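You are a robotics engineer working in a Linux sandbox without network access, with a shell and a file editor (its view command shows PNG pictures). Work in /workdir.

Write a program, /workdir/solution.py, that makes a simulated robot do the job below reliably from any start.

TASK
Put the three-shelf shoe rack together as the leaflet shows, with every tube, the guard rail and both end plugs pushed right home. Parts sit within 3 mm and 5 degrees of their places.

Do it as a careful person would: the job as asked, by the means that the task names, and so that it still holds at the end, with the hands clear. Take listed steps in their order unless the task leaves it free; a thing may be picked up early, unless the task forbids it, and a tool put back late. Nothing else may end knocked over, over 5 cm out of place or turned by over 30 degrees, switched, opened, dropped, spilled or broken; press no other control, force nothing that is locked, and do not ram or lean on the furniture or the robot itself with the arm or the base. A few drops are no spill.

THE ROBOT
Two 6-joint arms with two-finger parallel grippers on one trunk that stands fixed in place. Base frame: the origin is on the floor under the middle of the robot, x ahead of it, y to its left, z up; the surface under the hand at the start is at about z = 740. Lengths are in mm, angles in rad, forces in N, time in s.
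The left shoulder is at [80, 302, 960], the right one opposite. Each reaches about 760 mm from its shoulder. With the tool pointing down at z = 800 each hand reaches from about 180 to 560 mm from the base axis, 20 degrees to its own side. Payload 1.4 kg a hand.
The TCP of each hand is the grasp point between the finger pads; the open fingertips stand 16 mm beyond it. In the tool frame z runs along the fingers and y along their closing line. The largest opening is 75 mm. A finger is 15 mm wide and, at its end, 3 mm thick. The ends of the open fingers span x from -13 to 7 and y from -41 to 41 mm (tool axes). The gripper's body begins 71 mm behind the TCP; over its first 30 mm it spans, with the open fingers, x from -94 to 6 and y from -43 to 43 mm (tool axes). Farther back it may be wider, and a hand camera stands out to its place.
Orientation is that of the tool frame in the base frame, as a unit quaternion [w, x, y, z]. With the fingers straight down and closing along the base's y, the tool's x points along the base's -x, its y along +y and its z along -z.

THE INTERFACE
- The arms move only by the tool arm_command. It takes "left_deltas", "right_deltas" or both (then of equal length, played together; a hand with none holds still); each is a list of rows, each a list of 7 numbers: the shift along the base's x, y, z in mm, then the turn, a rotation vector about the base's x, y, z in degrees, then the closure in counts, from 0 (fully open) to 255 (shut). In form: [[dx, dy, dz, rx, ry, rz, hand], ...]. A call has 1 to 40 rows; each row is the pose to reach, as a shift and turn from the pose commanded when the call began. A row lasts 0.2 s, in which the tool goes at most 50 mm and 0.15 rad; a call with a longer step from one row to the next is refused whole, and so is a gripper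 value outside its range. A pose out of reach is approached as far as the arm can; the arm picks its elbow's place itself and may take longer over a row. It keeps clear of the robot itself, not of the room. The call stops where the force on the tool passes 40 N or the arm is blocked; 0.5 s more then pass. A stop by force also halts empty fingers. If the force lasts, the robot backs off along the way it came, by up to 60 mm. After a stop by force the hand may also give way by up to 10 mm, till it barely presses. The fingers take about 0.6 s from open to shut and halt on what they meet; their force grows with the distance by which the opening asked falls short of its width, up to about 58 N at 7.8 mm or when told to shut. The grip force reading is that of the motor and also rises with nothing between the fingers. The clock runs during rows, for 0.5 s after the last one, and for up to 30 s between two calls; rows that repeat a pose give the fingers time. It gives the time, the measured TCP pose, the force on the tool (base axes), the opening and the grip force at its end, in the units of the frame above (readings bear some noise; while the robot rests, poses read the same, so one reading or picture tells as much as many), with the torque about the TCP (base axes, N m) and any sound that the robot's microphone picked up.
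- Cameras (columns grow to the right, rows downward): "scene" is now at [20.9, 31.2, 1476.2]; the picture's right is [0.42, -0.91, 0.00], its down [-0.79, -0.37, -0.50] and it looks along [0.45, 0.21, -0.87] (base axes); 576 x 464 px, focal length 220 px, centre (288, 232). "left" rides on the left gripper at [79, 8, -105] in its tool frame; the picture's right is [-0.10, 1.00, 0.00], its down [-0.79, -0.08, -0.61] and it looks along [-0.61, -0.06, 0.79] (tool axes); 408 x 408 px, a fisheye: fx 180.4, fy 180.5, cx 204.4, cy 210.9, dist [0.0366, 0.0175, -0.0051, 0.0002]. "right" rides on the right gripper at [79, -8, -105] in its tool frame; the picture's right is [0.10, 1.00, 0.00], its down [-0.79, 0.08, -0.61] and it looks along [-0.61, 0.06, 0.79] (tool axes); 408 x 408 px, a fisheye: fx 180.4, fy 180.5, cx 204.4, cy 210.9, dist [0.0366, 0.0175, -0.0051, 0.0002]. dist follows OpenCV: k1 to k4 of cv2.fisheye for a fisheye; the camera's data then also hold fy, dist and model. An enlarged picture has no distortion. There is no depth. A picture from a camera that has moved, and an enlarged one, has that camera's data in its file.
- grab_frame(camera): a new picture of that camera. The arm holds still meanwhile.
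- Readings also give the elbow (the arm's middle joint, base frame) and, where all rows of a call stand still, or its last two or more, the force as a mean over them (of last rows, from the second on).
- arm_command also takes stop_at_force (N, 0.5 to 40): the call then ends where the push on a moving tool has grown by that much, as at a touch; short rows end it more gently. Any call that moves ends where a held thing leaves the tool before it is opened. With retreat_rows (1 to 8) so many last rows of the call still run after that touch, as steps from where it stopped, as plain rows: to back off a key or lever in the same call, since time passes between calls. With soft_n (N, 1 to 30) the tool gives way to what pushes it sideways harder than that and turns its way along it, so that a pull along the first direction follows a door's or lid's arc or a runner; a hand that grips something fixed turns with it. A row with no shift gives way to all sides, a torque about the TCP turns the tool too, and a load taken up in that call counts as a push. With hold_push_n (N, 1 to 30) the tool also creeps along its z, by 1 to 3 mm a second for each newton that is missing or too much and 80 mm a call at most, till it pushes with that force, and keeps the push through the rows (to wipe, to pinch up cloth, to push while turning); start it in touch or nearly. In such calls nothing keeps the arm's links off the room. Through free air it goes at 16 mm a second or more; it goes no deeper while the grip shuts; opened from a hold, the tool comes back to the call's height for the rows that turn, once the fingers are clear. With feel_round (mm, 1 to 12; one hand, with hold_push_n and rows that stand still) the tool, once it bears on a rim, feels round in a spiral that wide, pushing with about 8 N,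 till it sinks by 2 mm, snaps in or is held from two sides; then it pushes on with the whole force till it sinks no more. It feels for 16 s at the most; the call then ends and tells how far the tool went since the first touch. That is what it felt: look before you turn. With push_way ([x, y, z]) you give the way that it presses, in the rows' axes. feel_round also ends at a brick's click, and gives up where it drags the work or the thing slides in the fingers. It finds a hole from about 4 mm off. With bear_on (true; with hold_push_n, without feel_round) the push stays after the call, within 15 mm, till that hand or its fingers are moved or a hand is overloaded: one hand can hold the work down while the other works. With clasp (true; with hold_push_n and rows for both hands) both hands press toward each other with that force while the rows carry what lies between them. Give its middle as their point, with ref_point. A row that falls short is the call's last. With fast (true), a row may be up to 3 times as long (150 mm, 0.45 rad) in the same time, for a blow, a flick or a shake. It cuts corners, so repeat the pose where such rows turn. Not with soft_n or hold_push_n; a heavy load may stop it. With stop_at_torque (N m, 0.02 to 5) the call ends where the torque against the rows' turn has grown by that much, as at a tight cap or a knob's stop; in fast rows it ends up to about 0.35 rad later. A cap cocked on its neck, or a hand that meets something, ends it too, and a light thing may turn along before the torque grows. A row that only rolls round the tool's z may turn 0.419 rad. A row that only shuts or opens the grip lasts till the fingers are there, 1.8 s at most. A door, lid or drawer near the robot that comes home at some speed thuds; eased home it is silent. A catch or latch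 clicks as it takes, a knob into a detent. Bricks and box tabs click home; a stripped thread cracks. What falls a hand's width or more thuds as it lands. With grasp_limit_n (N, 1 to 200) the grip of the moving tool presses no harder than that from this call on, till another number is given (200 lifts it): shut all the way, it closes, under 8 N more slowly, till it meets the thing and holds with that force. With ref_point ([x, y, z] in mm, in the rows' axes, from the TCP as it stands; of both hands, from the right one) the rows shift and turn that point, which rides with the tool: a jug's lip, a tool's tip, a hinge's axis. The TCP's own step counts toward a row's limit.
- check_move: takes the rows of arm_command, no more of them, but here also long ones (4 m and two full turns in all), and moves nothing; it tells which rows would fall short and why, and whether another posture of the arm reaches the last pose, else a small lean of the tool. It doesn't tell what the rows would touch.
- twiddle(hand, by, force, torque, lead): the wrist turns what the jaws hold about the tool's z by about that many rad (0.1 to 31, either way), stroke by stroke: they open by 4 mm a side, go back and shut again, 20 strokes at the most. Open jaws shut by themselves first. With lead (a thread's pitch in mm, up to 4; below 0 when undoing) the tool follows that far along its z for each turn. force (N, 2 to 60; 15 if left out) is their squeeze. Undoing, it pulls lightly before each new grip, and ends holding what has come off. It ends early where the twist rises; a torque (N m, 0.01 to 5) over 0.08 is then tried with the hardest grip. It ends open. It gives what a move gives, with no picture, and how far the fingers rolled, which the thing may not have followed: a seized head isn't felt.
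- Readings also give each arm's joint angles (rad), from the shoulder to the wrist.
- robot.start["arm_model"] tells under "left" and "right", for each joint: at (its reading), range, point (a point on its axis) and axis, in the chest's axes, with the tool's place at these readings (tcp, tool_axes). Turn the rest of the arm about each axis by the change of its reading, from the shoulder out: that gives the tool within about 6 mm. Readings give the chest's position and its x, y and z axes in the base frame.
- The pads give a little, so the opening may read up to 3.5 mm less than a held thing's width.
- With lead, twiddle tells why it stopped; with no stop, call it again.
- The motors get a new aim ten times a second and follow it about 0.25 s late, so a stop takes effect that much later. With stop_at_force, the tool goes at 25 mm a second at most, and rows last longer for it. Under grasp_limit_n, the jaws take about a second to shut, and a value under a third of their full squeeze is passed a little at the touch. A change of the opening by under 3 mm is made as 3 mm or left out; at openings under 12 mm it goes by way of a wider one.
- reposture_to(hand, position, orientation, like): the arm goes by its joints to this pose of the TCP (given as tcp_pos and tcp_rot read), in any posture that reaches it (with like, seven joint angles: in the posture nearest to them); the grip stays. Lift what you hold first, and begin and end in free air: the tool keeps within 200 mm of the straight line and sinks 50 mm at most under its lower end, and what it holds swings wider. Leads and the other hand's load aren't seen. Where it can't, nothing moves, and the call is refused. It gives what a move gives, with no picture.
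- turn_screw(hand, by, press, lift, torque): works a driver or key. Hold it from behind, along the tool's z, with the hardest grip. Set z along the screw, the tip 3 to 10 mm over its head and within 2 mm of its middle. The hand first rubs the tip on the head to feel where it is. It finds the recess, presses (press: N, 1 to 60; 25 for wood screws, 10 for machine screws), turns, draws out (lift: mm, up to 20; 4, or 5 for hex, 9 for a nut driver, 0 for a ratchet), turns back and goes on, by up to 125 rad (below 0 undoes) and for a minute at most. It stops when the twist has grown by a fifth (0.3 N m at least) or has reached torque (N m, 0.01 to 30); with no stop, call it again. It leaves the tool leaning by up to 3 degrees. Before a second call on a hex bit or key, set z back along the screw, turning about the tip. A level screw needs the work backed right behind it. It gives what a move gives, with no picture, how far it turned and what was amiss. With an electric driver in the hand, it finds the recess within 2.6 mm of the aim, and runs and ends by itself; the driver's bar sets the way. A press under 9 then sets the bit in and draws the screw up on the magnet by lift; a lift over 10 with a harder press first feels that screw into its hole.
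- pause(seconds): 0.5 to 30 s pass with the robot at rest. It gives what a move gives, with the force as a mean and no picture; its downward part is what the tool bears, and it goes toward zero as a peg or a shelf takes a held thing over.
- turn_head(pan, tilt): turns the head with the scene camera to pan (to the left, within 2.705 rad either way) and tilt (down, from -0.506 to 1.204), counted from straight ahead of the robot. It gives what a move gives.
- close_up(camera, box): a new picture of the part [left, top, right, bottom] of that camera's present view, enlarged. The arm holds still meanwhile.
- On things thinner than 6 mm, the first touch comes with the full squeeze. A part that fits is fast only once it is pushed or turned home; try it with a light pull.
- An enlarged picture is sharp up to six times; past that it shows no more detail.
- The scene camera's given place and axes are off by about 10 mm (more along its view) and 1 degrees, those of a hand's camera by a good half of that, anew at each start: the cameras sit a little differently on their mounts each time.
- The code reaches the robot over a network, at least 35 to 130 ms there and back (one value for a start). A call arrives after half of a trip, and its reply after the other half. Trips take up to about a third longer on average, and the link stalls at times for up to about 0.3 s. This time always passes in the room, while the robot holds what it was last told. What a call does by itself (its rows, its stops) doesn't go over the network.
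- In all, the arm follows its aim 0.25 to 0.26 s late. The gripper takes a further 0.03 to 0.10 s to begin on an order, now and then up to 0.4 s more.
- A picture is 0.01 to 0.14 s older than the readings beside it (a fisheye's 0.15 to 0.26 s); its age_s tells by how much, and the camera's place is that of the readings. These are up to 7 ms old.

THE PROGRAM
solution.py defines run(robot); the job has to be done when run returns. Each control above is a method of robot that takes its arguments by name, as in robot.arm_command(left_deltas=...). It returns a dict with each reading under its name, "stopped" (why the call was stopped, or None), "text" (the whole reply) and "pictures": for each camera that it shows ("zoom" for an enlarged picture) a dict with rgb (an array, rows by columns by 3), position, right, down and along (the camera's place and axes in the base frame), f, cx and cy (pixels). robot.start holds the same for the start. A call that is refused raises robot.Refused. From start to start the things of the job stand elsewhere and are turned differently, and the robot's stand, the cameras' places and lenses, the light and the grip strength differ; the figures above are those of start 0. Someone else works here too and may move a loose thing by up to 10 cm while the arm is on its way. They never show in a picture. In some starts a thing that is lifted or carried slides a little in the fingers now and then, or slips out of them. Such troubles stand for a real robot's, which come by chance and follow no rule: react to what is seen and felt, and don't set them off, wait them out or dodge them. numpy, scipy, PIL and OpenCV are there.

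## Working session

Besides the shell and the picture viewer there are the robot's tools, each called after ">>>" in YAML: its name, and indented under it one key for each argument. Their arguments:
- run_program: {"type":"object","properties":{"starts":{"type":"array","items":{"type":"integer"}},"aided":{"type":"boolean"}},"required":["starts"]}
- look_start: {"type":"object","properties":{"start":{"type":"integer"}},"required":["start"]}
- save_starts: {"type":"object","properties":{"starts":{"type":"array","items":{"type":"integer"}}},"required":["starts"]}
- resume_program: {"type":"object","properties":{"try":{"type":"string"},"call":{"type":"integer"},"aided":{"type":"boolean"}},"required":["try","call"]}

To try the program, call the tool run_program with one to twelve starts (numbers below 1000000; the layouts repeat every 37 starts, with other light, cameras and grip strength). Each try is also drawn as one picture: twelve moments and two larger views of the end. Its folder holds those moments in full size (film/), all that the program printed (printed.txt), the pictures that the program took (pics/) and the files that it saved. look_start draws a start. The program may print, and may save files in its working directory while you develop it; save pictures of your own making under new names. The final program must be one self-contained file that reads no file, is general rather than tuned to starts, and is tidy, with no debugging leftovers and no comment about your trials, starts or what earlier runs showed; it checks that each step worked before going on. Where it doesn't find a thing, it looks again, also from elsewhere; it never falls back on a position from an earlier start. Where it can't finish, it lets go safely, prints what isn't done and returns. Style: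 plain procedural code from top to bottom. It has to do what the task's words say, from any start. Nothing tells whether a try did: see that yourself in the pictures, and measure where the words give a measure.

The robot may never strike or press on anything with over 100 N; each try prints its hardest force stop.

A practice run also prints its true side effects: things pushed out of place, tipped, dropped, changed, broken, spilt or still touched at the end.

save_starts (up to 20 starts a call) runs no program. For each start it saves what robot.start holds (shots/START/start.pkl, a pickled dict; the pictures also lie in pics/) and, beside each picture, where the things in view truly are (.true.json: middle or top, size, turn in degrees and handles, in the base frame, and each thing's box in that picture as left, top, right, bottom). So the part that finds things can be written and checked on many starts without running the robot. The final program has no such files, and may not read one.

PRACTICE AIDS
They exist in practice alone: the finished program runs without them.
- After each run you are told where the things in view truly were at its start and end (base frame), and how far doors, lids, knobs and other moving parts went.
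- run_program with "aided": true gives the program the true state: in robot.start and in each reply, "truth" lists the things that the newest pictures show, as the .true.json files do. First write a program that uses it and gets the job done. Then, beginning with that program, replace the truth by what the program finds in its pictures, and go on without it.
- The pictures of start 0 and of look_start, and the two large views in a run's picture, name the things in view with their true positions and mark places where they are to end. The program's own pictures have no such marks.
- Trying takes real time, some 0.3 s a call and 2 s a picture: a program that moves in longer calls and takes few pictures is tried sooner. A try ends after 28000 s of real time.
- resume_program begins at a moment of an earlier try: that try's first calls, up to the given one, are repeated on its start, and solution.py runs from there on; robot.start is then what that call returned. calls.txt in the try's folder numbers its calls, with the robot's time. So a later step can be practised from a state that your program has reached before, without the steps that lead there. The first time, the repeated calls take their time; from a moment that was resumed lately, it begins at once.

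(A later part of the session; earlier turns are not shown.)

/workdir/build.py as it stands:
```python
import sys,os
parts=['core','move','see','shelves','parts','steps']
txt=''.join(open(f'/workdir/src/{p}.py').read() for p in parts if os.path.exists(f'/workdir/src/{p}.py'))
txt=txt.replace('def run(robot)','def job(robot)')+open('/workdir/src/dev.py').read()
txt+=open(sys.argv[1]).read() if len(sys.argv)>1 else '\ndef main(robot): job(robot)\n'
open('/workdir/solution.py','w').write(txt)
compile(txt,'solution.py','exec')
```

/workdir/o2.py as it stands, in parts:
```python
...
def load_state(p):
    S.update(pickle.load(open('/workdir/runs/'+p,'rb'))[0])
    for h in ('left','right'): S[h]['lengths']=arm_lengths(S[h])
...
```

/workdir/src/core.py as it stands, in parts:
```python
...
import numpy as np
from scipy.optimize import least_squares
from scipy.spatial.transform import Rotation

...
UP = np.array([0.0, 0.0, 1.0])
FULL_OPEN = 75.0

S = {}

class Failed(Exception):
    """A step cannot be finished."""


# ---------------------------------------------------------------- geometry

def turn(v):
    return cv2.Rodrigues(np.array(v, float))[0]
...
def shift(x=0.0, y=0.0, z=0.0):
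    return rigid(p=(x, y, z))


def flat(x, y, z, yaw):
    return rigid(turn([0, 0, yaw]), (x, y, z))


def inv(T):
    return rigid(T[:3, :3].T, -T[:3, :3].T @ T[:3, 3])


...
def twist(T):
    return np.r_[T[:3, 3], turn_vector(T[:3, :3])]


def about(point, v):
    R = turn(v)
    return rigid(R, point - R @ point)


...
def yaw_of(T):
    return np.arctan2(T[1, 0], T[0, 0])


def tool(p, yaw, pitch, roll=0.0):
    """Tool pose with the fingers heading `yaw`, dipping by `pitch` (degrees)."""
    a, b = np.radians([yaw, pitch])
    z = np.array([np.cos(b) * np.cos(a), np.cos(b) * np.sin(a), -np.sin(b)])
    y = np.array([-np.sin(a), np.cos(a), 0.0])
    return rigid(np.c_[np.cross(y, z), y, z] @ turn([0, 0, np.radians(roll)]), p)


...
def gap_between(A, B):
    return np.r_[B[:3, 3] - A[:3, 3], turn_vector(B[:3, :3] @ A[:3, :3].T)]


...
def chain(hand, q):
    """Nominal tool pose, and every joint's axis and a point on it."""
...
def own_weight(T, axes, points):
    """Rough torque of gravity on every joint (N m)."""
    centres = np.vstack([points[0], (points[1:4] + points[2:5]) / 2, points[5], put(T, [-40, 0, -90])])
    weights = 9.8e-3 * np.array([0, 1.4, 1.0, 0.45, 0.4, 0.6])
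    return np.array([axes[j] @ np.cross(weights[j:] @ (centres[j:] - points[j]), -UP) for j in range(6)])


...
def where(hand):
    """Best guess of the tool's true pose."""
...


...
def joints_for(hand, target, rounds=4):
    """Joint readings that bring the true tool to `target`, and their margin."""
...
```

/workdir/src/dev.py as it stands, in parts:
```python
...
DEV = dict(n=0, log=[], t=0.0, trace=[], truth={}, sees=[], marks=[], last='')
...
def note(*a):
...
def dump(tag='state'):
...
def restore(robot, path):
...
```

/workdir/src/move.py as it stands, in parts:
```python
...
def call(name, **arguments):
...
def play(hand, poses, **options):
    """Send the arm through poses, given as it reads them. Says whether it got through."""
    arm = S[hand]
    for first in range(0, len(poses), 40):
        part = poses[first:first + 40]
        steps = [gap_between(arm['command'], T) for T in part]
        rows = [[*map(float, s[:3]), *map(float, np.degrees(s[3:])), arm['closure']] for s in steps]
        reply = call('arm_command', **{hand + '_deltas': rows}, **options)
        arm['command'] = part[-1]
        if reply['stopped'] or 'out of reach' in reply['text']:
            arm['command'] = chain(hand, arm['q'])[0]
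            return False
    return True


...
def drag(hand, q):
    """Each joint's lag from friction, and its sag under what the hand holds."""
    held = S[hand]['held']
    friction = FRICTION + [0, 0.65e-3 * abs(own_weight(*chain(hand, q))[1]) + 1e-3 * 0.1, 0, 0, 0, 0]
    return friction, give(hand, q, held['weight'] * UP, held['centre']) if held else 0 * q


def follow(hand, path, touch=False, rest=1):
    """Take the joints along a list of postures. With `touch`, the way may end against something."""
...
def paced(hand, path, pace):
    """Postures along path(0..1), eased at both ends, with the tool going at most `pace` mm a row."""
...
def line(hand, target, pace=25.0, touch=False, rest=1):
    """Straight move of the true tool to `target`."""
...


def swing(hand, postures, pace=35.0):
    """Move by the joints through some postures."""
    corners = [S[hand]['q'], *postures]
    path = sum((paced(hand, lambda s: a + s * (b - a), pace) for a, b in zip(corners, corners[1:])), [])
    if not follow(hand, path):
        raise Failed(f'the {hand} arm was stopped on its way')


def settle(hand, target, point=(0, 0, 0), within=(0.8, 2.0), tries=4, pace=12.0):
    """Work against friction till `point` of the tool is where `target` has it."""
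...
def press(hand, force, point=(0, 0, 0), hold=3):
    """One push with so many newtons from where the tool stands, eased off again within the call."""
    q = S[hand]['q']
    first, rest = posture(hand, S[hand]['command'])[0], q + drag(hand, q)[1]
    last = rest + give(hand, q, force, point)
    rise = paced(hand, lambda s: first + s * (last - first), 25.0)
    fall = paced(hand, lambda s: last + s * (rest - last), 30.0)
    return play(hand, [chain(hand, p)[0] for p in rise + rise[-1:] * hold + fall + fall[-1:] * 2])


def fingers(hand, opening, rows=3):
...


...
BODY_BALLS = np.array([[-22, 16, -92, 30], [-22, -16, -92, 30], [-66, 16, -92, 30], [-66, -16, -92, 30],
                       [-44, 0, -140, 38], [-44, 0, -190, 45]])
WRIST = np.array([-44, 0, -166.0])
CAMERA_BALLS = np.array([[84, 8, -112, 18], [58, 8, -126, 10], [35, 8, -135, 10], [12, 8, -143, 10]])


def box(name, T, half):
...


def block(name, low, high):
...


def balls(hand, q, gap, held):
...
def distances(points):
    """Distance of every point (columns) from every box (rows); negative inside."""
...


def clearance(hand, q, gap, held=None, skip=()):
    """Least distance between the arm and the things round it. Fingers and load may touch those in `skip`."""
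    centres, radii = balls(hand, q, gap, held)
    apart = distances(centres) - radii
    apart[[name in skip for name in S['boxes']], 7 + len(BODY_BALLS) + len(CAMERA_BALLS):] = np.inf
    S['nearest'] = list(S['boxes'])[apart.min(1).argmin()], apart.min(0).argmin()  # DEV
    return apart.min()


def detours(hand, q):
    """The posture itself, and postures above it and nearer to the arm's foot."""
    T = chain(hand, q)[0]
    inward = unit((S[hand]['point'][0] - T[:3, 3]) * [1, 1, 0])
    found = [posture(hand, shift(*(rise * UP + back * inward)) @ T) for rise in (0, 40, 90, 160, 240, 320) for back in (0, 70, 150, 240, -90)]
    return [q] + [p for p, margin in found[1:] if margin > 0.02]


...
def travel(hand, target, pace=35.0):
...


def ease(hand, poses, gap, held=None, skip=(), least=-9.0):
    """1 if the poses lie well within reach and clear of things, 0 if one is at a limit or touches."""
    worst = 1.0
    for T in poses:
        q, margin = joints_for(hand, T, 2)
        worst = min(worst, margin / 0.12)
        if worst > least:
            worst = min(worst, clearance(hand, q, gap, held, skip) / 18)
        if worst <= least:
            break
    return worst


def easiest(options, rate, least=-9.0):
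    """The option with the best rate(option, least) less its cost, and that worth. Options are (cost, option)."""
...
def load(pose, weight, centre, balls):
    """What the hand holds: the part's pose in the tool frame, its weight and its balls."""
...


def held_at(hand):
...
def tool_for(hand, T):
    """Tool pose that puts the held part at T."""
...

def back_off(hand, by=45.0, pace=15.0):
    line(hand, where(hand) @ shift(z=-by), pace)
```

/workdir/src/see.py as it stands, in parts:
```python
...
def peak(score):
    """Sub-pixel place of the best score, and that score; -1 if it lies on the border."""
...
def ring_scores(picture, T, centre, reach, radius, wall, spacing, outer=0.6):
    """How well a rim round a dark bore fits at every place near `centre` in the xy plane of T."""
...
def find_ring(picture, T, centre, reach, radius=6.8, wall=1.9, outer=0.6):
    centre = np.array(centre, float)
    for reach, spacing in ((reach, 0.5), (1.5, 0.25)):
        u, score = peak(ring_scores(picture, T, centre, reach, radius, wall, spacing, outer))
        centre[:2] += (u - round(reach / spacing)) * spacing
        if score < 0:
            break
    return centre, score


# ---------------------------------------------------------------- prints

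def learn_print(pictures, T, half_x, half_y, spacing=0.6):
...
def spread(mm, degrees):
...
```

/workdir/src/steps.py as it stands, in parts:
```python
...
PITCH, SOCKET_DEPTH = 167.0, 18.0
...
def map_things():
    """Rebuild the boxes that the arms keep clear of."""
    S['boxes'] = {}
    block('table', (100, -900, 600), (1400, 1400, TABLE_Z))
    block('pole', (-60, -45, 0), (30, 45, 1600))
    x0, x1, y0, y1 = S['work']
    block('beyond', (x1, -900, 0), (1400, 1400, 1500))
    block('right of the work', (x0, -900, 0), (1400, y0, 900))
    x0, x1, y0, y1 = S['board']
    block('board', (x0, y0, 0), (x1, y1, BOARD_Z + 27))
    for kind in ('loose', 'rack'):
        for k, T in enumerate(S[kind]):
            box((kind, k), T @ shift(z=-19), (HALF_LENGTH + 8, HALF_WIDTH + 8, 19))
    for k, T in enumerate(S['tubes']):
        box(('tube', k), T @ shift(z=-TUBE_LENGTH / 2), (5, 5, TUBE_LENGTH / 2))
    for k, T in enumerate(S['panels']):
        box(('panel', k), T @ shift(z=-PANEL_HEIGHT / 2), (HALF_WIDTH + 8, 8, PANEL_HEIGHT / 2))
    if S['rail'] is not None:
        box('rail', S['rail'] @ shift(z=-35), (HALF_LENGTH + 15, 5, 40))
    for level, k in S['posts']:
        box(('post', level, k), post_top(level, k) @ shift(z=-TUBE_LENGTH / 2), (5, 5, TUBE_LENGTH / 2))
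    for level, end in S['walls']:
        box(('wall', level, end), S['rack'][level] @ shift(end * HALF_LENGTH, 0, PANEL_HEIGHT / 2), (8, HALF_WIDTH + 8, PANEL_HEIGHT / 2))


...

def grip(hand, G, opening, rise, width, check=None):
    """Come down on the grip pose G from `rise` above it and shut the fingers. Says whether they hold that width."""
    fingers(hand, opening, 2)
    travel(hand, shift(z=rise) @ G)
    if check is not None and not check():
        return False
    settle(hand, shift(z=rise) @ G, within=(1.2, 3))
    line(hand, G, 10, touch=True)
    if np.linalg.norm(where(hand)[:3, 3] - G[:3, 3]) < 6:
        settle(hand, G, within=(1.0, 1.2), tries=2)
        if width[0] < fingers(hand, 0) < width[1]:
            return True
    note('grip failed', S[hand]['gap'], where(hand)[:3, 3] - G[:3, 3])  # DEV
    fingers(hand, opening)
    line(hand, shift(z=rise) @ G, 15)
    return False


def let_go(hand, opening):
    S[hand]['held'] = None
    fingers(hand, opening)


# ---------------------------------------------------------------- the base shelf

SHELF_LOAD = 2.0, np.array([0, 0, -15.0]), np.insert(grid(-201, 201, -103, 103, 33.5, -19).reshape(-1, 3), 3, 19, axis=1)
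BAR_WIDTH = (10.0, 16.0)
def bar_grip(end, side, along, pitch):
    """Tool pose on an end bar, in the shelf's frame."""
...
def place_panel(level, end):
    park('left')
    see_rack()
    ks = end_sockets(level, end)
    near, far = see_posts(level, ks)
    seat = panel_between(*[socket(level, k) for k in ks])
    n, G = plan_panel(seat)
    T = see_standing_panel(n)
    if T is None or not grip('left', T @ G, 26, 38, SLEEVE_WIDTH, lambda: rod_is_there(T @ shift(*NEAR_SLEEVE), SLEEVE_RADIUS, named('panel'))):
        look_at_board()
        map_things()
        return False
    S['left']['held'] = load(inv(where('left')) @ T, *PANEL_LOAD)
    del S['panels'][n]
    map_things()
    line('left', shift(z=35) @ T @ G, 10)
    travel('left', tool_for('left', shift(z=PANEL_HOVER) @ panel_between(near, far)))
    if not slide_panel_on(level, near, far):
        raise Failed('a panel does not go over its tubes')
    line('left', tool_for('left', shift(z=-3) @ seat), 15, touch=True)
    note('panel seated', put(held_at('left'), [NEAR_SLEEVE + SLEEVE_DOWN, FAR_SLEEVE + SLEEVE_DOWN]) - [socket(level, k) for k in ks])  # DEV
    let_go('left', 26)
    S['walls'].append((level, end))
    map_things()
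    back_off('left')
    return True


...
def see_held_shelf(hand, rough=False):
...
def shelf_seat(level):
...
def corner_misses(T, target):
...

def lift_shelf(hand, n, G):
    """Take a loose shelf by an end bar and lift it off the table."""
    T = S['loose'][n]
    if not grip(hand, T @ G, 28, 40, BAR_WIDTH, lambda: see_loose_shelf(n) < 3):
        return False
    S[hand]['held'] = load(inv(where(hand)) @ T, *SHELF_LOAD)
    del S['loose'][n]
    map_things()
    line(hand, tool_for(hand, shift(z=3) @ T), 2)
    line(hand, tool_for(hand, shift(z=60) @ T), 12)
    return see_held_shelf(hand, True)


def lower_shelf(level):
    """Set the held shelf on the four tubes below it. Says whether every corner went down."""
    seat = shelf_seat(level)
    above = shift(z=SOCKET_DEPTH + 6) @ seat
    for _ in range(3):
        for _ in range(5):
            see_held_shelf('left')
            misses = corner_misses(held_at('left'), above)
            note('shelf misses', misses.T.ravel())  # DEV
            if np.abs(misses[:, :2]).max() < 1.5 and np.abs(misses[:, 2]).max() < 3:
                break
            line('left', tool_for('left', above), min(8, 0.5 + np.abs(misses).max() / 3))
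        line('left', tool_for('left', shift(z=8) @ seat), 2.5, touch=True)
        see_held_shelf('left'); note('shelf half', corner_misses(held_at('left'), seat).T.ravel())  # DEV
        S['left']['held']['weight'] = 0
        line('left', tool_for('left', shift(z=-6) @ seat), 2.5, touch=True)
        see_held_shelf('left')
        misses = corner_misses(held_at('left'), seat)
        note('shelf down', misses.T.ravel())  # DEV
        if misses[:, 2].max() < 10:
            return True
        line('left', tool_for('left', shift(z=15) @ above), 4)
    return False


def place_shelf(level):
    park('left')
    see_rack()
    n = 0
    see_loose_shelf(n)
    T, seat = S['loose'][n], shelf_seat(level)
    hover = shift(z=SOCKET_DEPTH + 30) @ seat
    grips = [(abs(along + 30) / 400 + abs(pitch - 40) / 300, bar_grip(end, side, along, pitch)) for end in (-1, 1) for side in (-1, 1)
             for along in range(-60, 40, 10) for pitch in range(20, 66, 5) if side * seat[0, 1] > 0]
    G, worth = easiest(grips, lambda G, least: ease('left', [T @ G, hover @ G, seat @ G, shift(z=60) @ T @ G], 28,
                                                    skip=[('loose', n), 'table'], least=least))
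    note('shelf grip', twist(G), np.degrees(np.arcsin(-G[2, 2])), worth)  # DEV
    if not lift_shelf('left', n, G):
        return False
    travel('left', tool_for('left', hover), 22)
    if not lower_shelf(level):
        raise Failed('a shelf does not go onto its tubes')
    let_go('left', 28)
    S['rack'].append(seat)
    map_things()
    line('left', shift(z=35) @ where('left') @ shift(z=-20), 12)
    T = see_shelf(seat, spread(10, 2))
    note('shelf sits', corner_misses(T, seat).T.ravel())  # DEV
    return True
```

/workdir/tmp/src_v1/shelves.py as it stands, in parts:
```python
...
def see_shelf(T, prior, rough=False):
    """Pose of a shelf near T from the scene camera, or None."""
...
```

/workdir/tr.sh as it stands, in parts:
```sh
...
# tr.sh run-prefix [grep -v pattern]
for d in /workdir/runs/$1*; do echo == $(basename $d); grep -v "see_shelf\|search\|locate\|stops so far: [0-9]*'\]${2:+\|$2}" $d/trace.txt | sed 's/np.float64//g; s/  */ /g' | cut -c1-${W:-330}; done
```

```bash
cd /workdir && python3 - <<'EOF'
import re
def sub(f,a,b,n=1):
    s=open(f).read(); assert s.count(a)>=1,(f,a); open(f,'w').write(s.replace(a,b) if n==0 else s.replace(a,b,n))
c='src/core.py'; m='src/move.py'; st='src/steps.py'; se='src/see.py'
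sub(c,'''    """A step cannot be finished."""
''','''    """A step cannot be finished."""


class Lost(Exception):
    """A part has slipped out of the fingers."""
''')
sub(c,"FULL_OPEN = 75.0\n","FULL_OPEN = 75.0\nOTHER = dict(left='right', right='left')\n")
sub(m,'''        arm['command'] = part[-1]
        if reply['stopped'] or 'out of reach' in reply['text']:
            arm['command'] = chain(hand, arm['q'])[0]
            return False
    return True
''','''        short = reply['stopped'] or 'out of reach' in reply['text']
        arm['command'] = chain(hand, arm['q'])[0] if short else part[-1]
        if arm['held'] and (arm['gap'] < 4 or 'left the tool' in str(reply['stopped'])):
            arm['held'] = None
            raise Lost(f'a part slipped out of the {hand} hand')
        if short:
            return False
    return True
''')
sub(m,"0.65e-3 * abs(own_weight(*chain(hand, q))[1]) + 1e-3 * 0.1,","0.65e-3 * abs(own_weight(*chain(hand, q))[1]) + 1e-4,")
sub(m,'''    if not follow(hand, path):
        raise''','''    if not follow(hand, path) and np.abs(S[hand]['q'] - corners[-1]).max() > 0.06:
        raise''')
sub(m,'''def clearance(hand, q, gap, held=None, skip=()):
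    """Least distance between the arm and the things round it. Fingers and load may touch those in `skip`."""
    centres, radii = balls(hand, q, gap, held)
    apart = distances(centres) - radii
    apart[[name in skip for name in S['boxes']], 7 + len(BODY_BALLS) + len(CAMERA_BALLS):] = np.inf
    S['nearest'] = list(S['boxes'])[apart.min(1).argmin()], apart.min(0).argmin()  # DEV
    return apart.min()
''','''def present_balls(hand):
    arm = S[hand]
    if arm.get('balls for') is not arm['q']:
        arm['balls for'], arm['balls'] = arm['q'], balls(hand, arm['q'], arm['gap'], arm['held'])
    return arm['balls']


def clearance(hand, q, gap, held=None, skip=(), other=None):
    """Least distance of the arm from things and from the other arm. Fingers and load may touch those in `skip`."""
    centres, radii = balls(hand, q, gap, held)
    places, sizes = other or present_balls(OTHER[hand])
    apart = np.vstack([distances(centres), (cdist(places, centres) - sizes[:, None]).min(0)]) - radii
    apart[[name in skip for name in (*S['boxes'], 'other arm')], FIRST_FINGER_BALL:] = np.inf
    S['nearest'] = (*S['boxes'], 'other arm')[apart.min(1).argmin()], apart.min(0).argmin()  # DEV
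    return apart.min()
''')
sub(m,"CAMERA_BALLS = np.array([[84, 8, -112, 18], [58, 8, -126, 10], [35, 8, -135, 10], [12, 8, -143, 10]])\n",
"CAMERA_BALLS = np.array([[84, 8, -112, 18], [58, 8, -126, 10], [35, 8, -135, 10], [12, 8, -143, 10]])\nFIRST_FINGER_BALL = 7 + len(BODY_BALLS) + len(CAMERA_BALLS)\n")
sub(m,"def ease(hand, poses, gap, held=None, skip=(), least=-9.0):","def ease(hand, poses, gap, held=None, skip=(), least=-9.0, other=None):")
sub(m,"clearance(hand, q, gap, held, skip) / 18","clearance(hand, q, gap, held, skip, other) / 18")
sub(c,"from scipy.optimize import least_squares\n","from scipy.spatial.distance import cdist\n")
sub(se,'''    centre = np.array(centre, float)
    for reach, spacing in ((reach, 0.5), (1.5, 0.25)):
        u, score = peak(ring_scores(picture, T, centre, reach, radius, wall, spacing, outer))
        centre[:2] += (u - round(reach / spacing)) * spacing
        if score < 0:
            break
    return centre, score
''','''    centre = np.array(centre, float)
    for reach, spacing in ((reach, 0.5), (1.5, 0.25)):
        scores, k = ring_scores(picture, T, centre, reach, radius, wall, spacing, outer), round(reach / spacing)
        tops = np.argwhere((scores == cv2.dilate(scores, np.ones((3, 3), np.uint8)))[1:-1, 1:-1]) + 1
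        if not len(tops):
            return centre, -1.0
        j, i = max(tops, key=lambda u: scores[tuple(u)] - 0.12 * ((u - k) ** 2).sum() / k ** 2)
        u, score = peak(scores[j - 1:j + 2, i - 1:i + 2])
        centre[:2] += (u - 1 + [i, j] - k) * spacing
    return centre, score
''')
sub(st,'''    block('pole', (-60, -45, 0), (30, 45, 1600))
''','''    block('pole', (-60, -45, 0), (30, 45, 1600))
    block('stand', (-200, -450, 0), (167, 450, 831))
    for side in (-1, 1):
        box(('shoulder', side), shift(55, 300 * side, 900), (67, 55, 108))
''')
sub(st,"SHELF_LOAD = 2.0,","SHELF_LOAD = 1.6,")
sub(st,'''    line('left', shift(z=35) @ T @ G, 10)
    travel(''','''    line('left', shift(z=35) @ T @ G, 10)
    rise('left', 115, 25)
    travel(''')
sub(m,'''def back_off(''','''def rise(hand, by, pace):
    """Straight up, by as much of `by` as the arm can reach."""
    heights = [z for z in np.linspace(0, by, 11)[1:] if joints_for(hand, shift(z=z) @ where(hand), 2)[1] > 0.02]
    if heights:
        line(hand, shift(z=heights[-1]) @ where(hand), pace)


def back_off(''')
s=open(m).read()
s=s.replace("for rise in (0, 40","for up in (0, 40").replace("(rise * UP + back * inward)","(up * UP + back * inward)")
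s=s.replace("    rise = paced(hand, lambda s: first + s * (last - first), 25.0)\n    fall =","    grow = paced(hand, lambda s: first + s * (last - first), 25.0)\n    fall =").replace("rise + rise[-1:] * hold","grow + grow[-1:] * hold")
open(m,'w').write(s)
s=open(st).read()
i=s.index('def grip(hand'); j=s.index('def let_go')
s=s[:i]+s[i:j].replace('rise','height')+s[j:]
i=s.index("def lift_shelf"); j=s.index("def lower_shelf")
s=s[:i]+'''def lift_shelf(hand, G):
    """Take the next loose shelf by an end bar and lift it off the table."""
    T = S['loose'][0]
    if not grip(hand, T @ G, 28, 40, BAR_WIDTH, lambda: see_loose_shelf(0) < 3):
        return False
    S[hand]['held'] = load(inv(where(hand)) @ T, *SHELF_LOAD)
    del S['loose'][0]
    map_things()
    line(hand, tool_for(hand, shift(z=3) @ T), 2)
    line(hand, tool_for(hand, shift(z=60) @ T), 12)
    see_held_shelf(hand, True)
    return True


def fetch_shelf(grips, rate_placing):
    """Lift the next loose shelf with the right hand and pass it to the left one, on the same end bar."""
    T = S['loose'][0]
    side = np.sign(S['rack'][0][0, 1])
    picks = [(abs(along - 70) / 300 + abs(pitch - 90) / 300, bar_grip(end, side, along, pitch))
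             for end in (-1, 1) for along in range(50, 81, 10) for pitch in range(70, 111, 10)]
    giving, worth = easiest(picks, lambda G, least: ease('right', [T @ G, shift(z=120) @ T @ G], 28, skip=[('loose', 0)], least=least), -0.2)
    if giving is None:
        raise Failed('neither hand can take the shelf')
    taking, w2 = easiest([(cost, G) for cost, G in grips if G[0, 3] * giving[0, 3] > 0 and side * (giving[1, 3] - G[1, 3]) >= 110], rate_placing)
    note('fetch', twist(giving), worth, twist(taking), np.degrees(np.arcsin(-taking[2, 2])), w2)  # DEV
    meeting = meeting_place(giving, taking, SHELF_LOAD, 28, np.array([0, 0, 45.0]))
    return lift_shelf('right', giving) and hand_over(meeting, taking, 28, np.array([0, 0, 45.0]), BAR_WIDTH, lambda: see_held_shelf('right'))


'''+s[j:]
i=s.index("def place_shelf")
s=s[:i]+'''def place_shelf(level):
    park('left')
    see_rack()
    see_loose_shelf(0)
    T, seat = S['loose'][0], shelf_seat(level)
    hover = shift(z=SOCKET_DEPTH + 30) @ seat
    grips = [(abs(along + 30) / 400 + abs(pitch - 40) / 300, bar_grip(end, np.sign(seat[0, 1]), along, pitch)) for end in (-1, 1)
             for along in range(-70, 40, 10) for pitch in range(15, 66, 5)]

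    def rate_placing(G, least):
        return ease('left', [hover @ G, seat @ G], 28, least=least)

    def rate_direct(G, least):
        return min(rate_placing(G, least), ease('left', [T @ G, shift(z=60) @ T @ G], 28, skip=[('loose', 0), 'table'], least=least))

    G, worth = easiest(grips, rate_direct, -0.3)
    if G is not None: note('shelf grip', twist(G), np.degrees(np.arcsin(-G[2, 2])), worth)  # DEV
    if not (fetch_shelf(grips, rate_placing) if G is None else lift_shelf('left', G)):
        return False
    travel('left', tool_for('left', hover), 22)
    if not lower_shelf(level):
        raise Failed('a shelf does not go onto its tubes')
    let_go('left', 28)
    S['rack'].append(seat)
    map_things()
    line('left', shift(z=35) @ where('left') @ shift(z=-20), 12)
    T = see_shelf(seat, spread(10, 2))
    note('shelf sits', corner_misses(T, seat).T.ravel())  # DEV
    return True
'''
s=s.replace('''# ---------------------------------------------------------------- the base shelf
''','''def meeting_place(giving, taking, part, opening, approach):
    """Pose of a part at which the right hand can offer it and the left hand, coming from `approach` (in the part's axes), take it."""
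    def rate(T, least):
        worth = ease('right', [T @ giving, T @ giving @ shift(z=-40)], opening, load(inv(giving), *part), least=least)
        if worth > least:
            other = balls('right', joints_for('right', T @ giving, 2)[0], opening, None)
            worth = min(worth, ease('left', [T @ taking, T @ shift(*approach) @ taking], opening, load(inv(taking), *part),
                                    least=least, other=(other[0], other[1] + 8)))
        return worth

    heading = np.arctan2(taking[1, 2], taking[0, 2])
    options = [(abs(yaw + 10) / 300 + abs(y - 20) / 1500 + abs(z - 1000) / 1500 + abs(x - 360) / 1500,
                flat(x, y, z, np.radians(yaw) - heading) @ shift(*-taking[:3, 3]))
               for x in range(260, 461, 40) for y in range(-100, 181, 40) for z in range(920, 1161, 40) for yaw in range(-55, 21, 15)]
    T, worth = easiest(options, rate, -0.2)
    if T is None:
        raise Failed('the hands find no place to meet')
    note('meeting', (T @ taking)[:3, 3], np.degrees(yaw_of(T) + heading), worth)  # DEV
    return T


def hand_over(meeting, taking, opening, approach, width, see):
    """Pass what the right hand holds to the left hand, which grips it at `taking`."""
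    travel('right', tool_for('right', meeting), 22)
    see()
    fingers('left', opening, 2)
    for _ in range(3):
        T = held_at('right')
        travel('left', T @ shift(*approach) @ taking)
        settle('left', T @ shift(*approach) @ taking, within=(1.2, 2))
        line('left', T @ taking, 8, touch=True)
        e = settle('left', T @ taking, within=(1.0, 1.2), tries=2)
        note('taking', e)  # DEV
        if width[0] < fingers('left', 0) < width[1]:
            S['left']['held'] = load(inv(where('left')) @ T, *S['right']['held']['own'])
            let_go('right', opening)
            back_off('right', 40, 12)
            park('right')
            return True
        fingers('left', opening)
        line('left', T @ shift(*approach) @ taking, 12)
        see()
    raise Failed('the left hand does not get hold of the part')


# ---------------------------------------------------------------- the base shelf
''')
open(st,'w').write(s)
EOF
cat > tmp/f5.py <<'EOF'
exec(open('/workdir/o2.py').read())
import time
def lift_shelf(*a): return False
def see_rack(): return 0
def see_loose_shelf(n): return 0
def park(h): pass
for dx,dr in ((0,0),(-50,-50),(-100,-88),(-150,-138)):
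    load_state('024_start7/base.pkl')
    S['loose']=[shift(x=dx)@T for T in S['loose']]
    S['rail']=shift(x=dx)@S['rail']; S['rack']=[shift(x=dr,y=40*(dx<-60))@T for T in S['rack']]; S['board']=np.array(S['board'])+[dx,dx,0,0]
    S['work']=np.array(S['work'])+[dx,dx,0,0]
    S['tubes']=[];S['panels']=[];S['posts']=[(l,k) for l in (0,1) for k in range(4)];S['walls']=[(l,e) for l in (0,1) for e in (-1,1)]
    S['rack'].append(shelf_seat(1)); del S['loose'][0]; map_things()
    t=time.time(); DEV['trace']=[]
    try: place_shelf(2)
    except Failed as e: print(e)
    print('layout',dx,round(time.time()-t,1),*DEV['trace'],sep='\n')
EOF
python3 tmp/f5.py; python3 tmp/f4.py | cut -c1-150
```

```text
the hands find no place to meet
layout
0
3.6
[0 0s] fetch [-211.4    70.     -7.     -2.03    2.03    0.36] 0.84 [-211.4   -40.     -7.     -1.52    1.52    0.97] 25.00 0.93
the hands find no place to meet
layout
-50
3.6
[0 0s] fetch [-211.4    70.     -7.     -2.03    2.03    0.36] 0.84 [-211.4   -40.     -7.     -1.64    1.64    0.86] 35.00 0.96
the hands find no place to meet
layout
-100
3.5
[0 0s] fetch [-211.4    70.     -7.     -2.03    2.03    0.36] 0.85 [-211.4   -40.     -7.     -1.64    1.64    0.86] 35.00 0.96
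neither hand can take the shelf
layout
-150
0.9
layout 0
   [415. 283.] -3 plan tube 0 3 (45, 25) 0.83 0.3
   [471. 283.] -17 plan tube 0 2 (32, 65) 0.88 0.1
   [414. 233.] -11 plan tube 0 1 (32, 25) 0.86 0.2
   [471. 231.] -9 plan tube 0 0 (32, 45) 0.67 0.1
   474 plan panel 3 55.00 -11.00 [-115.65    0.3   -10.75] 0.49 0.5    0.66 0.68 (('tube', 1), np.int64(13))    1.0 0.24 (('tube', 2), np.int64(17))
   362 plan panel 1 50.00 0.00 [-114.1    0.   -13. ] 0.95 0.0    1.0 0.37 ('rail', np.int64(17))    1.0 0.36 (('shoulder', 1), np.int64(0))
   [414. 128.] 34 plan tube 1 3 (45, 10) 0.26 0.8
   [415. 180.] -19 plan tube 1 2 (32, 50) 1.00 0.0
   [471. 127.] -23 plan tube 1 1 (45, 10) 0.32 0.7
   [470. 180.] -1 plan tube 1 0 (32, 45) 0.93 0.0
   399 plan panel 0 25.00 -6.00 [-115.45    0.14  -12.37] 0.38 0.5    1.0 0.12 (('rack', 1), np.int64(6))    1.0 0.17 (('post', 1, 2), np.int64(13))
   436 plan panel 0 20.00 -15.00 [-117.5     0.91  -11.72] 0.10 0.4    0.37 0.3 (('rack', 1), np.int64(6))    0.59 0.06 (('post', 1, 0), np.int64(13))
layout -50
   [415. 283.] -3 plan tube 0 3 (32, 35) 0.91 0.1
   [471. 283.] -18 plan tube 0 2 (32, 60) 0.93 0.1
   [414. 233.] -12 plan tube 0 1 (32, 35) 0.90 0.1
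   [471. 231.] -11 plan tube 0 0 (32, 45) 0.65 0.2
   474 plan panel 3 65.00 -6.00 [-114.73    0.07  -11.64] 0.84 0.2    1.0 0.66 (('tube', 0), np.int64(13))    1.0 0.17 (('tube', 2), np.int64(17))
   362 plan panel 1 50.00 0.00 [-114.1    0.   -13. ] 0.95 0.0    1.0 0.34 ('rail', np.int64(17))    1.0 0.62 (('shoulder', 1), np.int64(0))
   [414. 128.] 1 plan tube 1 3 (53, 20) 0.76 0.4
   [415. 180.] -21 plan tube 1 2 (32, 50) 1.00 0.0
   [470. 180.] -33 plan tube 1 1 (32, 20) 0.49 1.0
   [471. 127.] 4 plan tube 1 0 (32, 45) 0.81 0.5
   436 plan panel 1 30.00 -15.00 [-117.24    0.84  -11.12] 0.54 0.5    0.78 0.47 (('rack', 1), np.int64(6))    1.0 0.23 (('post', 1, 2), np.int64(13))
   399 plan panel 0 30.00 -6.00 [-115.39    0.14  -34.25] 0.80 0.1    1.0 0.15 (('rack', 1), np.int64(6))    1.0 0.19 (('post', 1, 0), np.int64(13))
layout -100
   [471. 283.] -3 plan tube 0 3 (32, 50) 0.96 0.0
   [415. 283.] -34 plan tube 0 2 (32, 60) 0.89 0.2
   [414. 233.] -15 plan tube 0 1 (32, 40) 0.91 0.1
   [471. 231.] -12 plan tube 0 0 (32, 50) 0.82 0.0
   474 plan panel 3 65.00 -6.00 [-114.73    0.07  -11.64] 0.84 0.2    1.0 0.67 (('tube', 0), np.int64(13))    1.0 0.34 (('tube', 2), np.int64(22))
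   362 plan panel 1 50.00 0.00 [-114.1    0.   -13. ] 0.95 0.0    1.0 0.31 ('rail', np.int64(17))    1.0 0.57 (('shoulder', 1), np.int64(0))
   [414. 128.] -4 plan tube 1 3 (32, 30) 0.86 0.2
   [415. 180.] -25 plan tube 1 2 (32, 50) 1.00 0.0
   [470. 180.] -36 plan tube 1 1 (45, 25) 0.82 0.3
   [471. 127.] -29 plan tube 1 0 (32, 50) 0.96 0.0
   436 plan panel 1 35.00 -15.00 [-117.07    0.8   -10.85] 0.78 0.3    1.0 0.48 (('rack', 1), np.int64(6))    1.0 0.27 (('post', 1, 2), np.int64(13))
   399 plan panel 0 35.00 -6.00 [-115.32    0.13  -49.14] 0.40 0.4    1.0 0.16 ('board', np.int64(13))    0.62 0.07 (('post', 1, 0), np.int64(13))
layout -150
   [471. 283.] -4 plan tube 0 3 (32, 50) 0.96 0.0
   [415. 283.] -35 plan tube 0 2 (32, 60) 0.86 0.2
   [414. 233.] -48 plan tube 0 1 (32, 50) 0.93 0.1
   [471. 231.] -15 plan tube 0 0 (32, 50) 0.82 0.0
   474 plan panel 3 65.00 -6.00 [-114.73    0.07  -11.64] 0.84 0.2    1.0 0.68 (('tube', 0), np.int64(13))    1.0 0.36 (('tube', 2), np.int64(22))
   362 plan panel 1 50.00 0.00 [-114.1    0.   -13. ] 0.95 0.0    1.0 0.24 ('rail', np.int64(17))    1.0 0.54 (('shoulder', 1), np.int64(0))
   [415. 180.] -45 plan tube 1 3 (32, 40) 0.91 0.1
   [414. 128.] -40 plan tube 1 2 (32, 50) 1.00 0.0
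   [470. 180.] -40 plan tube 1 1 (45, 35) 0.86 0.2
   [471. 127.] -18 plan tube 1 0 (32, 50) 0.96 0.0
   436 plan panel 1 40.00 -11.00 [-116.17    0.4   -11.23] 0.84 0.1    1.0 0.37 (('rack', 1), np.int64(6))    1.0 0.2 (('shoulder', 1), np.int64(0))
   399 plan panel 0 35.00 -11.00 [-116.31    0.43  -60.42] 0.30 0.4    0.6 0.14 ('board', np.int64(13))    0.75 0.09 (('post', 1, 0), np.int64(7))
```

```bash
cd /workdir && cat > tmp/f6.py <<'EOF'
exec(open('/workdir/o2.py').read())
dx,dr=-50,-50
load_state('024_start7/base.pkl')
S['loose']=[shift(x=dx)@T for T in S['loose']]
S['rail']=shift(x=dx)@S['rail']; S['rack']=[shift(x=dr,y=40*(dx<-60))@T for T in S['rack']]; S['board']=np.array(S['board'])+[dx,dx,0,0]
S['work']=np.array(S['work'])+[dx,dx,0,0]
S['tubes']=[];S['panels']=[];S['posts']=[(l,k) for l in (0,1) for k in range(4)];S['walls']=[(l,e) for l in (0,1) for e in (-1,1)]
S['rack'].append(shelf_seat(1)); del S['loose'][0]; map_things()
for gp,ga,ta,tp in ((90,70,-40,35),(90,80,-60,30),(100,80,-60,30),(110,80,-70,30),(80,80,-70,30)):
  giving=bar_grip(-1,1,ga,gp);taking=bar_grip(-1,1,ta,tp)
  heading = np.arctan2(taking[1, 2], taking[0, 2]);res=[]
  for x in range(260, 461, 40):
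   for y in range(-100, 181, 40):
    for z in range(900, 1061, 40):
     for yaw in range(-55, 21, 15):
      T=flat(x, y, z, np.radians(yaw) - heading) @ shift(*-taking[:3, 3])
      qr,mr=joints_for('right',T@giving,2);ql,ml=joints_for('left',T@taking,2)
      if min(mr,ml)<0.05: continue
      cr=clearance('right',qr,28,load(inv(giving),*SHELF_LOAD));nr=S['nearest']
      cl=clearance('left',ql,28,load(inv(taking),*SHELF_LOAD),other=balls('right',qr,28,None),skip=['other arm']);nl=S['nearest']
      res.append((min(cr,cl,mr*150,ml*150),x,y,z,yaw,round(mr,2),round(ml,2),round(cr),nr,round(cl),nl))
  print(gp,ga,ta,tp,len(res))
  for r in sorted(res,key=lambda r:-r[0])[:3]: print('  ',str(r[1:]).replace('np.int64','').replace('np.float64',''))
EOF
python3 tmp/f6.py
cat > e22.py <<'EOF'
def probe(hand, T):
    q, m = joints_for(hand, T)
    if m < 0.0: return 'J'
    s = gap_between(S[hand]['command'], chain(hand, q)[0])
    r = call('check_move', **{hand + '_deltas': [[*map(float, s[:3]), *map(float, np.degrees(s[3:])), 160]]})
    return r['text']
def main(robot):
    restore(robot, '/workdir/runs/031_start8/ready.pkl')
    map_things()
    travel('right', tool([330, -60, 1000], 60, 70))
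    rng = np.random.default_rng(0); out = []
    while len(out) < 300:
        T = tool([rng.uniform(130, 230), rng.uniform(-120, 260), rng.uniform(765, 850)], rng.uniform(60, 100), rng.uniform(35, 110))
        q, m = joints_for('right', T)
        if m > 0.02: out.append((T, q, probe('right', T)))
    pickle.dump(out, open('probe.pkl', 'wb'))
EOF
python3 build.py e22.py
```

```text
90 70 -40 35 212
   (260, -100, 980, -10, (0.14), (0.66), 10, (('shoulder', -1), (35)), 10, (('shoulder', -1), (35)))
   (260, -100, 940, -10, (0.3), (0.66), 9, ('right of the work', (57)), 8, ('right of the work', (77)))
   (260, -100, 940, 5, (0.25), (0.56), 9, ('right of the work', (44)), 8, ('right of the work', (39)))
90 80 -60 30 175
   (260, -100, 980, -10, (0.08), (0.58), 30, (('shoulder', -1), (35)), 30, (('shoulder', -1), (35)))
   (260, -100, 940, 5, (0.18), (0.49), 9, ('right of the work', (31)), 8, ('right of the work', (39)))
   (260, -60, 940, 5, (0.09), (0.49), 9, ('right of the work', (32)), 8, ('right of the work', (39)))
100 80 -60 30 127
   (380, 100, 900, -55, (0.07), (0.47), -13, (('shoulder', -1), (104)), -13, (('shoulder', -1), (104)))
   (340, 140, 900, -55, (0.2), (0.31), -21, ('pole', (38)), -22, ('pole', (38)))
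   (260, -60, 1020, -55, (0.05), (0.89), -19, (('shoulder', -1), (73)), -22, (('shoulder', -1), (90)))
110 80 -70 30 87
   (340, 140, 900, -55, (0.21), (0.31), -13, ('pole', (38)), -14, ('pole', (38)))
   (260, 60, 1020, -55, (0.05), (0.64), -19, (('shoulder', -1), (102)), -22, (('shoulder', -1), (117)))
   (260, -100, 900, -25, (0.12), (0.76), -31, ('right of the work', (70)), -32, ('right of the work', (116)))
80 80 -70 30 231
   (260, -100, 980, -10, (0.27), (0.58), 40, (('shoulder', -1), (35)), 40, (('shoulder', -1), (35)))
   (260, -60, 980, -10, (0.21), (0.59), 33, (('shoulder', -1), (36)), 33, (('shoulder', -1), (36)))
   (300, -100, 980, -10, (0.18), (0.63), 49, ('right of the work', (44)), 33, ('other arm', (6)))
```

>>> resume_program:
  try: "031_start8"
  call: 60
  aided: true

```text
start 8: the program ran to its end; ended at 128 s after 301 calls; force stops 0; side effects: none; picture: runs/035_start8/film.png
truly, at the start (base frame, mm): printed rack shelf middle [501.0, 358.0, 759.0], turned -88.0 degrees; printed rack shelf middle [400.0, 750.0, 759.0], turned 0.0 degrees; printed rack shelf middle [410.0, -70.0, 759.0], turned 0.0 degrees; upright rack tube middle [261.0, 304.0, 833.0], turned -91.0 degrees; upright rack tube middle [260.0, 252.0, 833.0], turned -91.0 degrees; upright rack tube middle [260.0, 200.0, 833.0], turned -91.0 degrees; upright rack tube middle [259.0, 148.0, 833.0], turned -91.0 degrees; upright rack tube middle [317.0, 303.0, 833.0], turned -91.0 degrees; upright rack tube middle [316.0, 251.0, 833.0], turned -91.0 degrees; upright rack tube middle [316.0, 200.0, 833.0], turned -91.0 degrees; upright rack tube middle [315.0, 147.0, 833.0], turned -91.0 degrees; stiff rack panel middle [213.0, 475.0, 812.0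], turned -91.0 degrees; stiff rack panel middle [250.0, 476.0, 812.0], turned -91.0 degrees; stiff rack panel middle [287.0, 474.0, 812.0], turned -91.0 degrees; stiff rack panel middle [324.0, 474.0, 812.0], turned -91.0 degrees; rack end plug middle [210.0, 270.0, 766.0], turned -91.0 degrees
truly, at the end (base frame, mm): printed rack shelf middle [501.0, 358.0, 759.0], turned -88.0 degrees; printed rack shelf middle [400.0, 750.0, 759.0], turned 0.0 degrees; printed rack shelf middle [410.0, -70.0, 759.0], turned 0.0 degrees; upright rack tube middle [261.0, 304.0, 833.0], turned -91.0 degrees; upright rack tube middle [260.0, 252.0, 833.0], turned -91.0 degrees; upright rack tube middle [260.0, 200.0, 833.0], turned -91.0 degrees; upright rack tube middle [259.0, 148.0, 833.0], turned -91.0 degrees; upright rack tube middle [317.0, 303.0, 833.0], turned -91.0 degrees; upright rack tube middle [316.0, 251.0, 833.0], turned -91.0 degrees; upright rack tube middle [316.0, 200.0, 833.0], turned -91.0 degrees; upright rack tube middle [315.0, 147.0, 833.0], turned -91.0 degrees; stiff rack panel middle [213.0, 475.0, 812.0], turned -91.0 degrees; stiff rack panel middle [250.0, 476.0, 812.0], turned -91.0 degrees; stiff rack panel middle [287.0, 474.0, 812.0], turned -91.0 degrees; stiff rack panel middle [324.0, 474.0, 812.0], turned -91.0 degrees; rack end plug middle [210.0, 270.0, 766.0], turned -91.0 degrees
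```

```bash
cd /workdir && cat > tmp/f7.py <<'EOF'
exec(open('/workdir/o2.py').read())
import re,collections
load_state('031_start8/ready.pkl');map_things()
P=pickle.load(open('runs/035_start8/probe.pkl','rb'))
print(collections.Counter(re.sub(r'[\d.]+','N',t)[:150] for T,q,t in P).most_common(5))
rows=[]
for T,q,t in P:
    c,r=balls('right',q,28,None)
    d=distances(c)[list(S['boxes']).index('stand')]-r
    rows.append(('body' in t, d.min(), d.argmin(), *T[:3,3], np.degrees(np.arcsin(-T[2,2]))))
R=np.array(rows)
print('hit',R[R[:,0]==1].shape, 'free',R[R[:,0]==0].shape)
h=R[R[:,0]==1];f=R[R[:,0]==0]
print(h[np.argsort(-h[:,1])][:10]);print(f[np.argsort(f[:,1])][:10])
for y0 in range(-120,260,60):
    s=(R[:,4]>y0)&(R[:,4]<y0+60); print(y0, 'hit max d',R[s&(R[:,0]==1),1].max(initial=-99).round(),'free min d',R[s&(R[:,0]==0),1].min(initial=99).round())
EOF
python3 tmp/f7.py
```

```text
[("right hand would fall short: row N (row N: the arm would meet the robot's body; short by N mm and N rad; no clear posture reaches the last pose from h", 237), ('every row is in reach', 63)]
hit (237, 7) free (63, 7)
[[  1.    16.83  20.   219.94 125.61 799.4   86.53]
 [  1.    15.56  19.   214.52 190.35 805.25  71.69]
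 [  1.    15.17  18.   206.98 -73.11 822.92  71.92]
 [  1.    14.68  17.   204.21  81.89 834.67  44.21]
 [  1.    12.44  19.   212.21  28.69 804.68  86.05]
 [  1.    11.6   19.   206.02  12.11 814.43  45.41]
 [  1.    11.55  20.   215.68 -90.34 797.58  63.5 ]
 [  1.    10.99  20.   213.39 170.38 785.67  84.37]
 [  1.    10.83  13.   197.2  -44.18 845.08  42.91]
 [  1.    10.26  19.   203.21  79.94 804.47  88.26]]
[[   0.      5.36   20.    216.07  -26.08  777.01   88.6 ]
 [   0.      8.03   20.    219.68  101.66  768.42   77.68]
 [   0.      9.68   20.    223.04   40.28  774.45   64.76]
 [   0.     10.01   20.    219.47 -101.66  781.85   85.84]
 [   0.     10.6    20.    221.31  107.48  773.35   81.38]
 [   0.     10.77   17.    199.51   46.51  835.95   81.74]
 [   0.     11.09   20.    221.55  -61.28  779.62   68.69]
 [   0.     11.51   17.    202.08  -50.    840.31   87.36]
 [   0.     11.94   17.    199.57  -45.72  847.61   74.84]
 [   0.     12.59   17.    200.3   -41.45  847.15   83.18]]
-120 hit max d 15.0 free min d 10.0
-60 hit max d 11.0 free min d 5.0
0 hit max d 12.0 free min d 10.0
60 hit max d 15.0 free min d 8.0
120 hit max d 17.0 free min d 13.0
180 hit max d 16.0 free min d 13.0
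240 hit max d -2.0 free min d 99.0
```

View /workdir/runs/035_start8/film.png

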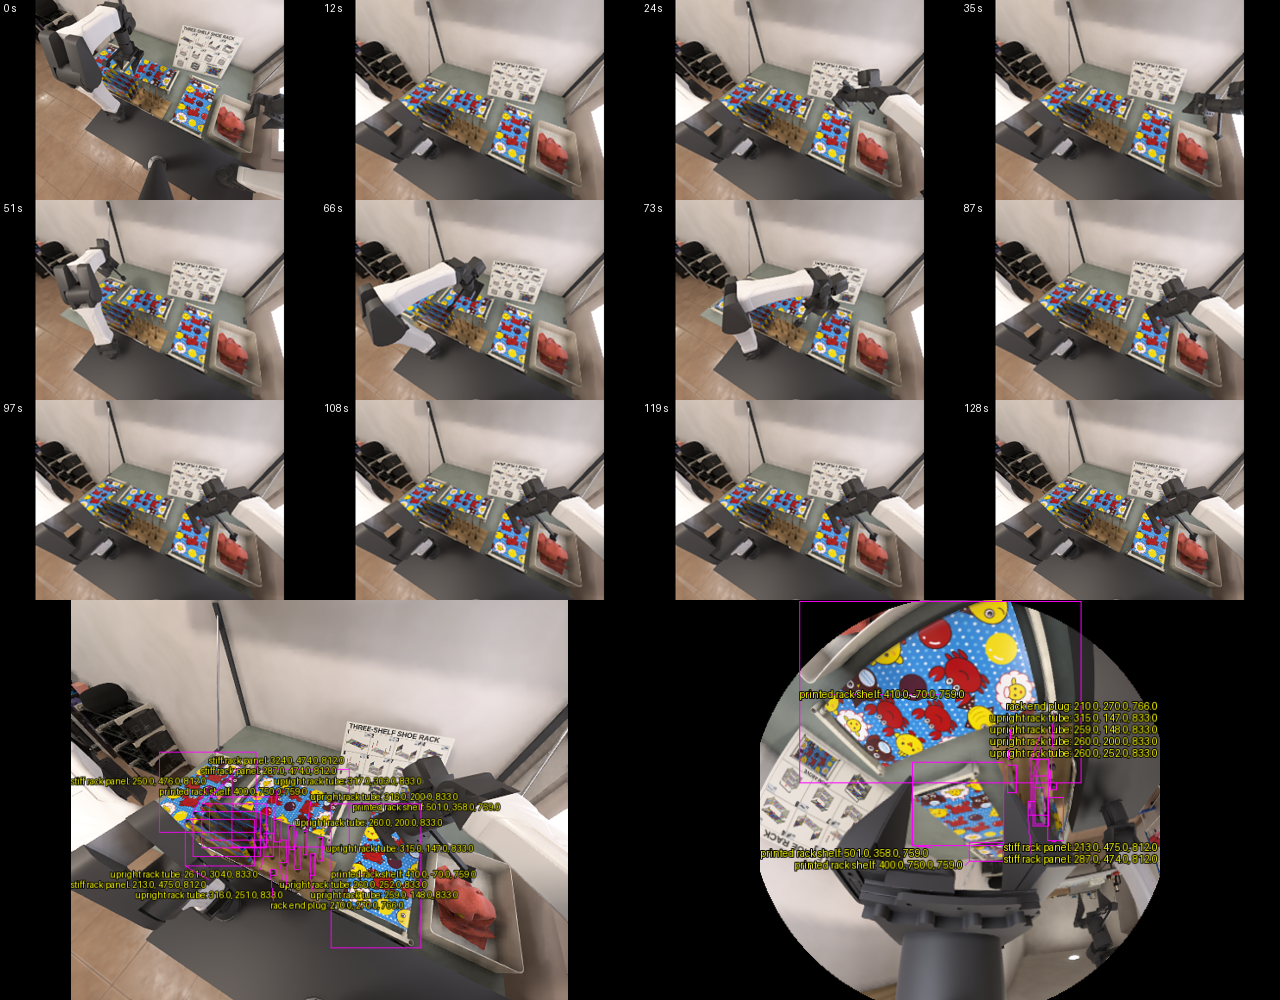

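```bash
cd /workdir && cat > e22.py <<'EOF'
def probe(hand, T, c):
    q, m = joints_for(hand, T)
    if m < 0.0: return None
    s = gap_between(S[hand]['command'], chain(hand, q)[0])
    r = call('check_move', **{hand + '_deltas': [[*map(float, s[:3]), *map(float, np.degrees(s[3:])), c]]})
    return 'body' in r['text'] if 'body' in r['text'] or 'every row' in r['text'] else r['text']
def edge(hand, f, c, lo=100, hi=260):
    for _ in range(7):
        mid = (lo + hi) / 2; p = probe(hand, f(mid), c)
        if p is None or p is True: lo, why = mid, p
        elif p is False: hi = mid
        else: return p
    q = joints_for(hand, f(hi))[0]
    return round(hi), 'nominal', chain(hand, q)[0][:3, 3], 'J' if probe(hand, f(lo), c) is None else ''
def main(robot):
    restore(robot, '/workdir/runs/031_start8/ready.pkl')
    map_things()
    travel('right', tool([330, -60, 1000], 60, 70))
    for gap, c in ((75, 0), (75, 255), (14, 207)):
        fingers('right', gap)
        for y, z, p in ((0, 771, 90), (130, 828, 60), (130, 838, 60), (130, 850, 60), (130, 870, 60)):
            note(gap, c, y, z, p, edge('right', lambda x: tool([x, y, z], 90, p), c))
    for lean in (15, 30, 45):
        for y, z, p in ((0, 771, 90), (130, 828, 70), (130, 835, 70)):
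            note('lean', lean, y, z, p, edge('right', lambda x: about(np.array([x, y, z]), [0, np.radians(lean), 0]) @ tool([x, y, z], 90, p), c))
    park('right'); fingers('left', 20)
    travel('left', tool([300, 500, 1020], 60, 70))
    for y in (400, 440, 480, 520, 560):
        note('left', y, edge('left', lambda x: tool([x, y, 828], 90, 85), 187))
    for y, p, h in ((270, 60, -70), (270, 60, 0), (270, 75, -40), (190, 60, -70), (190, 45, -70), (190, 75, -40), (190, 90, -40)):
        note('plug', y, p, h, edge('left', lambda x: tool([x, y, 781], h, p), 187, 150, 310))
EOF
python3 build.py e22.py
```

```text
(no output)
```

>>> resume_program:
  try: "031_start8"
  call: 60

```text
start 8: the program ran to its end; ended at 139 s after 295 calls; force stops 0; side effects: none; picture: runs/036_start8/film.png
truly, at the start (base frame, mm): printed rack shelf middle [501.0, 358.0, 759.0], turned -88.0 degrees; printed rack shelf middle [400.0, 750.0, 759.0], turned 0.0 degrees; printed rack shelf middle [410.0, -70.0, 759.0], turned 0.0 degrees; upright rack tube middle [261.0, 304.0, 833.0], turned -91.0 degrees; upright rack tube middle [260.0, 252.0, 833.0], turned -91.0 degrees; upright rack tube middle [260.0, 200.0, 833.0], turned -91.0 degrees; upright rack tube middle [259.0, 148.0, 833.0], turned -91.0 degrees; upright rack tube middle [317.0, 303.0, 833.0], turned -91.0 degrees; upright rack tube middle [316.0, 251.0, 833.0], turned -91.0 degrees; upright rack tube middle [316.0, 200.0, 833.0], turned -91.0 degrees; upright rack tube middle [315.0, 147.0, 833.0], turned -91.0 degrees; stiff rack panel middle [213.0, 475.0, 812.0], turned -91.0 degrees; stiff rack panel middle [250.0, 476.0, 812.0], turned -91.0 degrees; stiff rack panel middle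 [287.0, 474.0, 812.0], turned -91.0 degrees; stiff rack panel middle [324.0, 474.0, 812.0], turned -91.0 degrees; rack end plug middle [210.0, 270.0, 766.0], turned -91.0 degrees
truly, at the end (base frame, mm): printed rack shelf middle [501.0, 358.0, 759.0], turned -88.0 degrees; printed rack shelf middle [400.0, 750.0, 759.0], turned 0.0 degrees; printed rack shelf middle [410.0, -70.0, 759.0], turned 0.0 degrees; upright rack tube middle [261.0, 304.0, 833.0], turned -91.0 degrees; upright rack tube middle [260.0, 252.0, 833.0], turned -91.0 degrees; upright rack tube middle [260.0, 200.0, 833.0], turned -91.0 degrees; upright rack tube middle [259.0, 148.0, 833.0], turned -91.0 degrees; upright rack tube middle [317.0, 303.0, 833.0], turned -91.0 degrees; upright rack tube middle [316.0, 251.0, 833.0], turned -91.0 degrees; upright rack tube middle [316.0, 200.0, 833.0], turned -91.0 degrees; upright rack tube middle [315.0, 147.0, 833.0], turned -91.0 degrees; stiff rack panel middle [213.0, 475.0, 812.0], turned -91.0 degrees; stiff rack panel middle [250.0, 476.0, 812.0], turned -91.0 degrees; stiff rack panel middle [287.0, 474.0, 812.0], turned -91.0 degrees; stiff rack panel middle [324.0, 474.0, 812.0], turned -91.0 degrees; rack end plug middle [210.0, 270.0, 766.0], turned -91.0 degrees
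```

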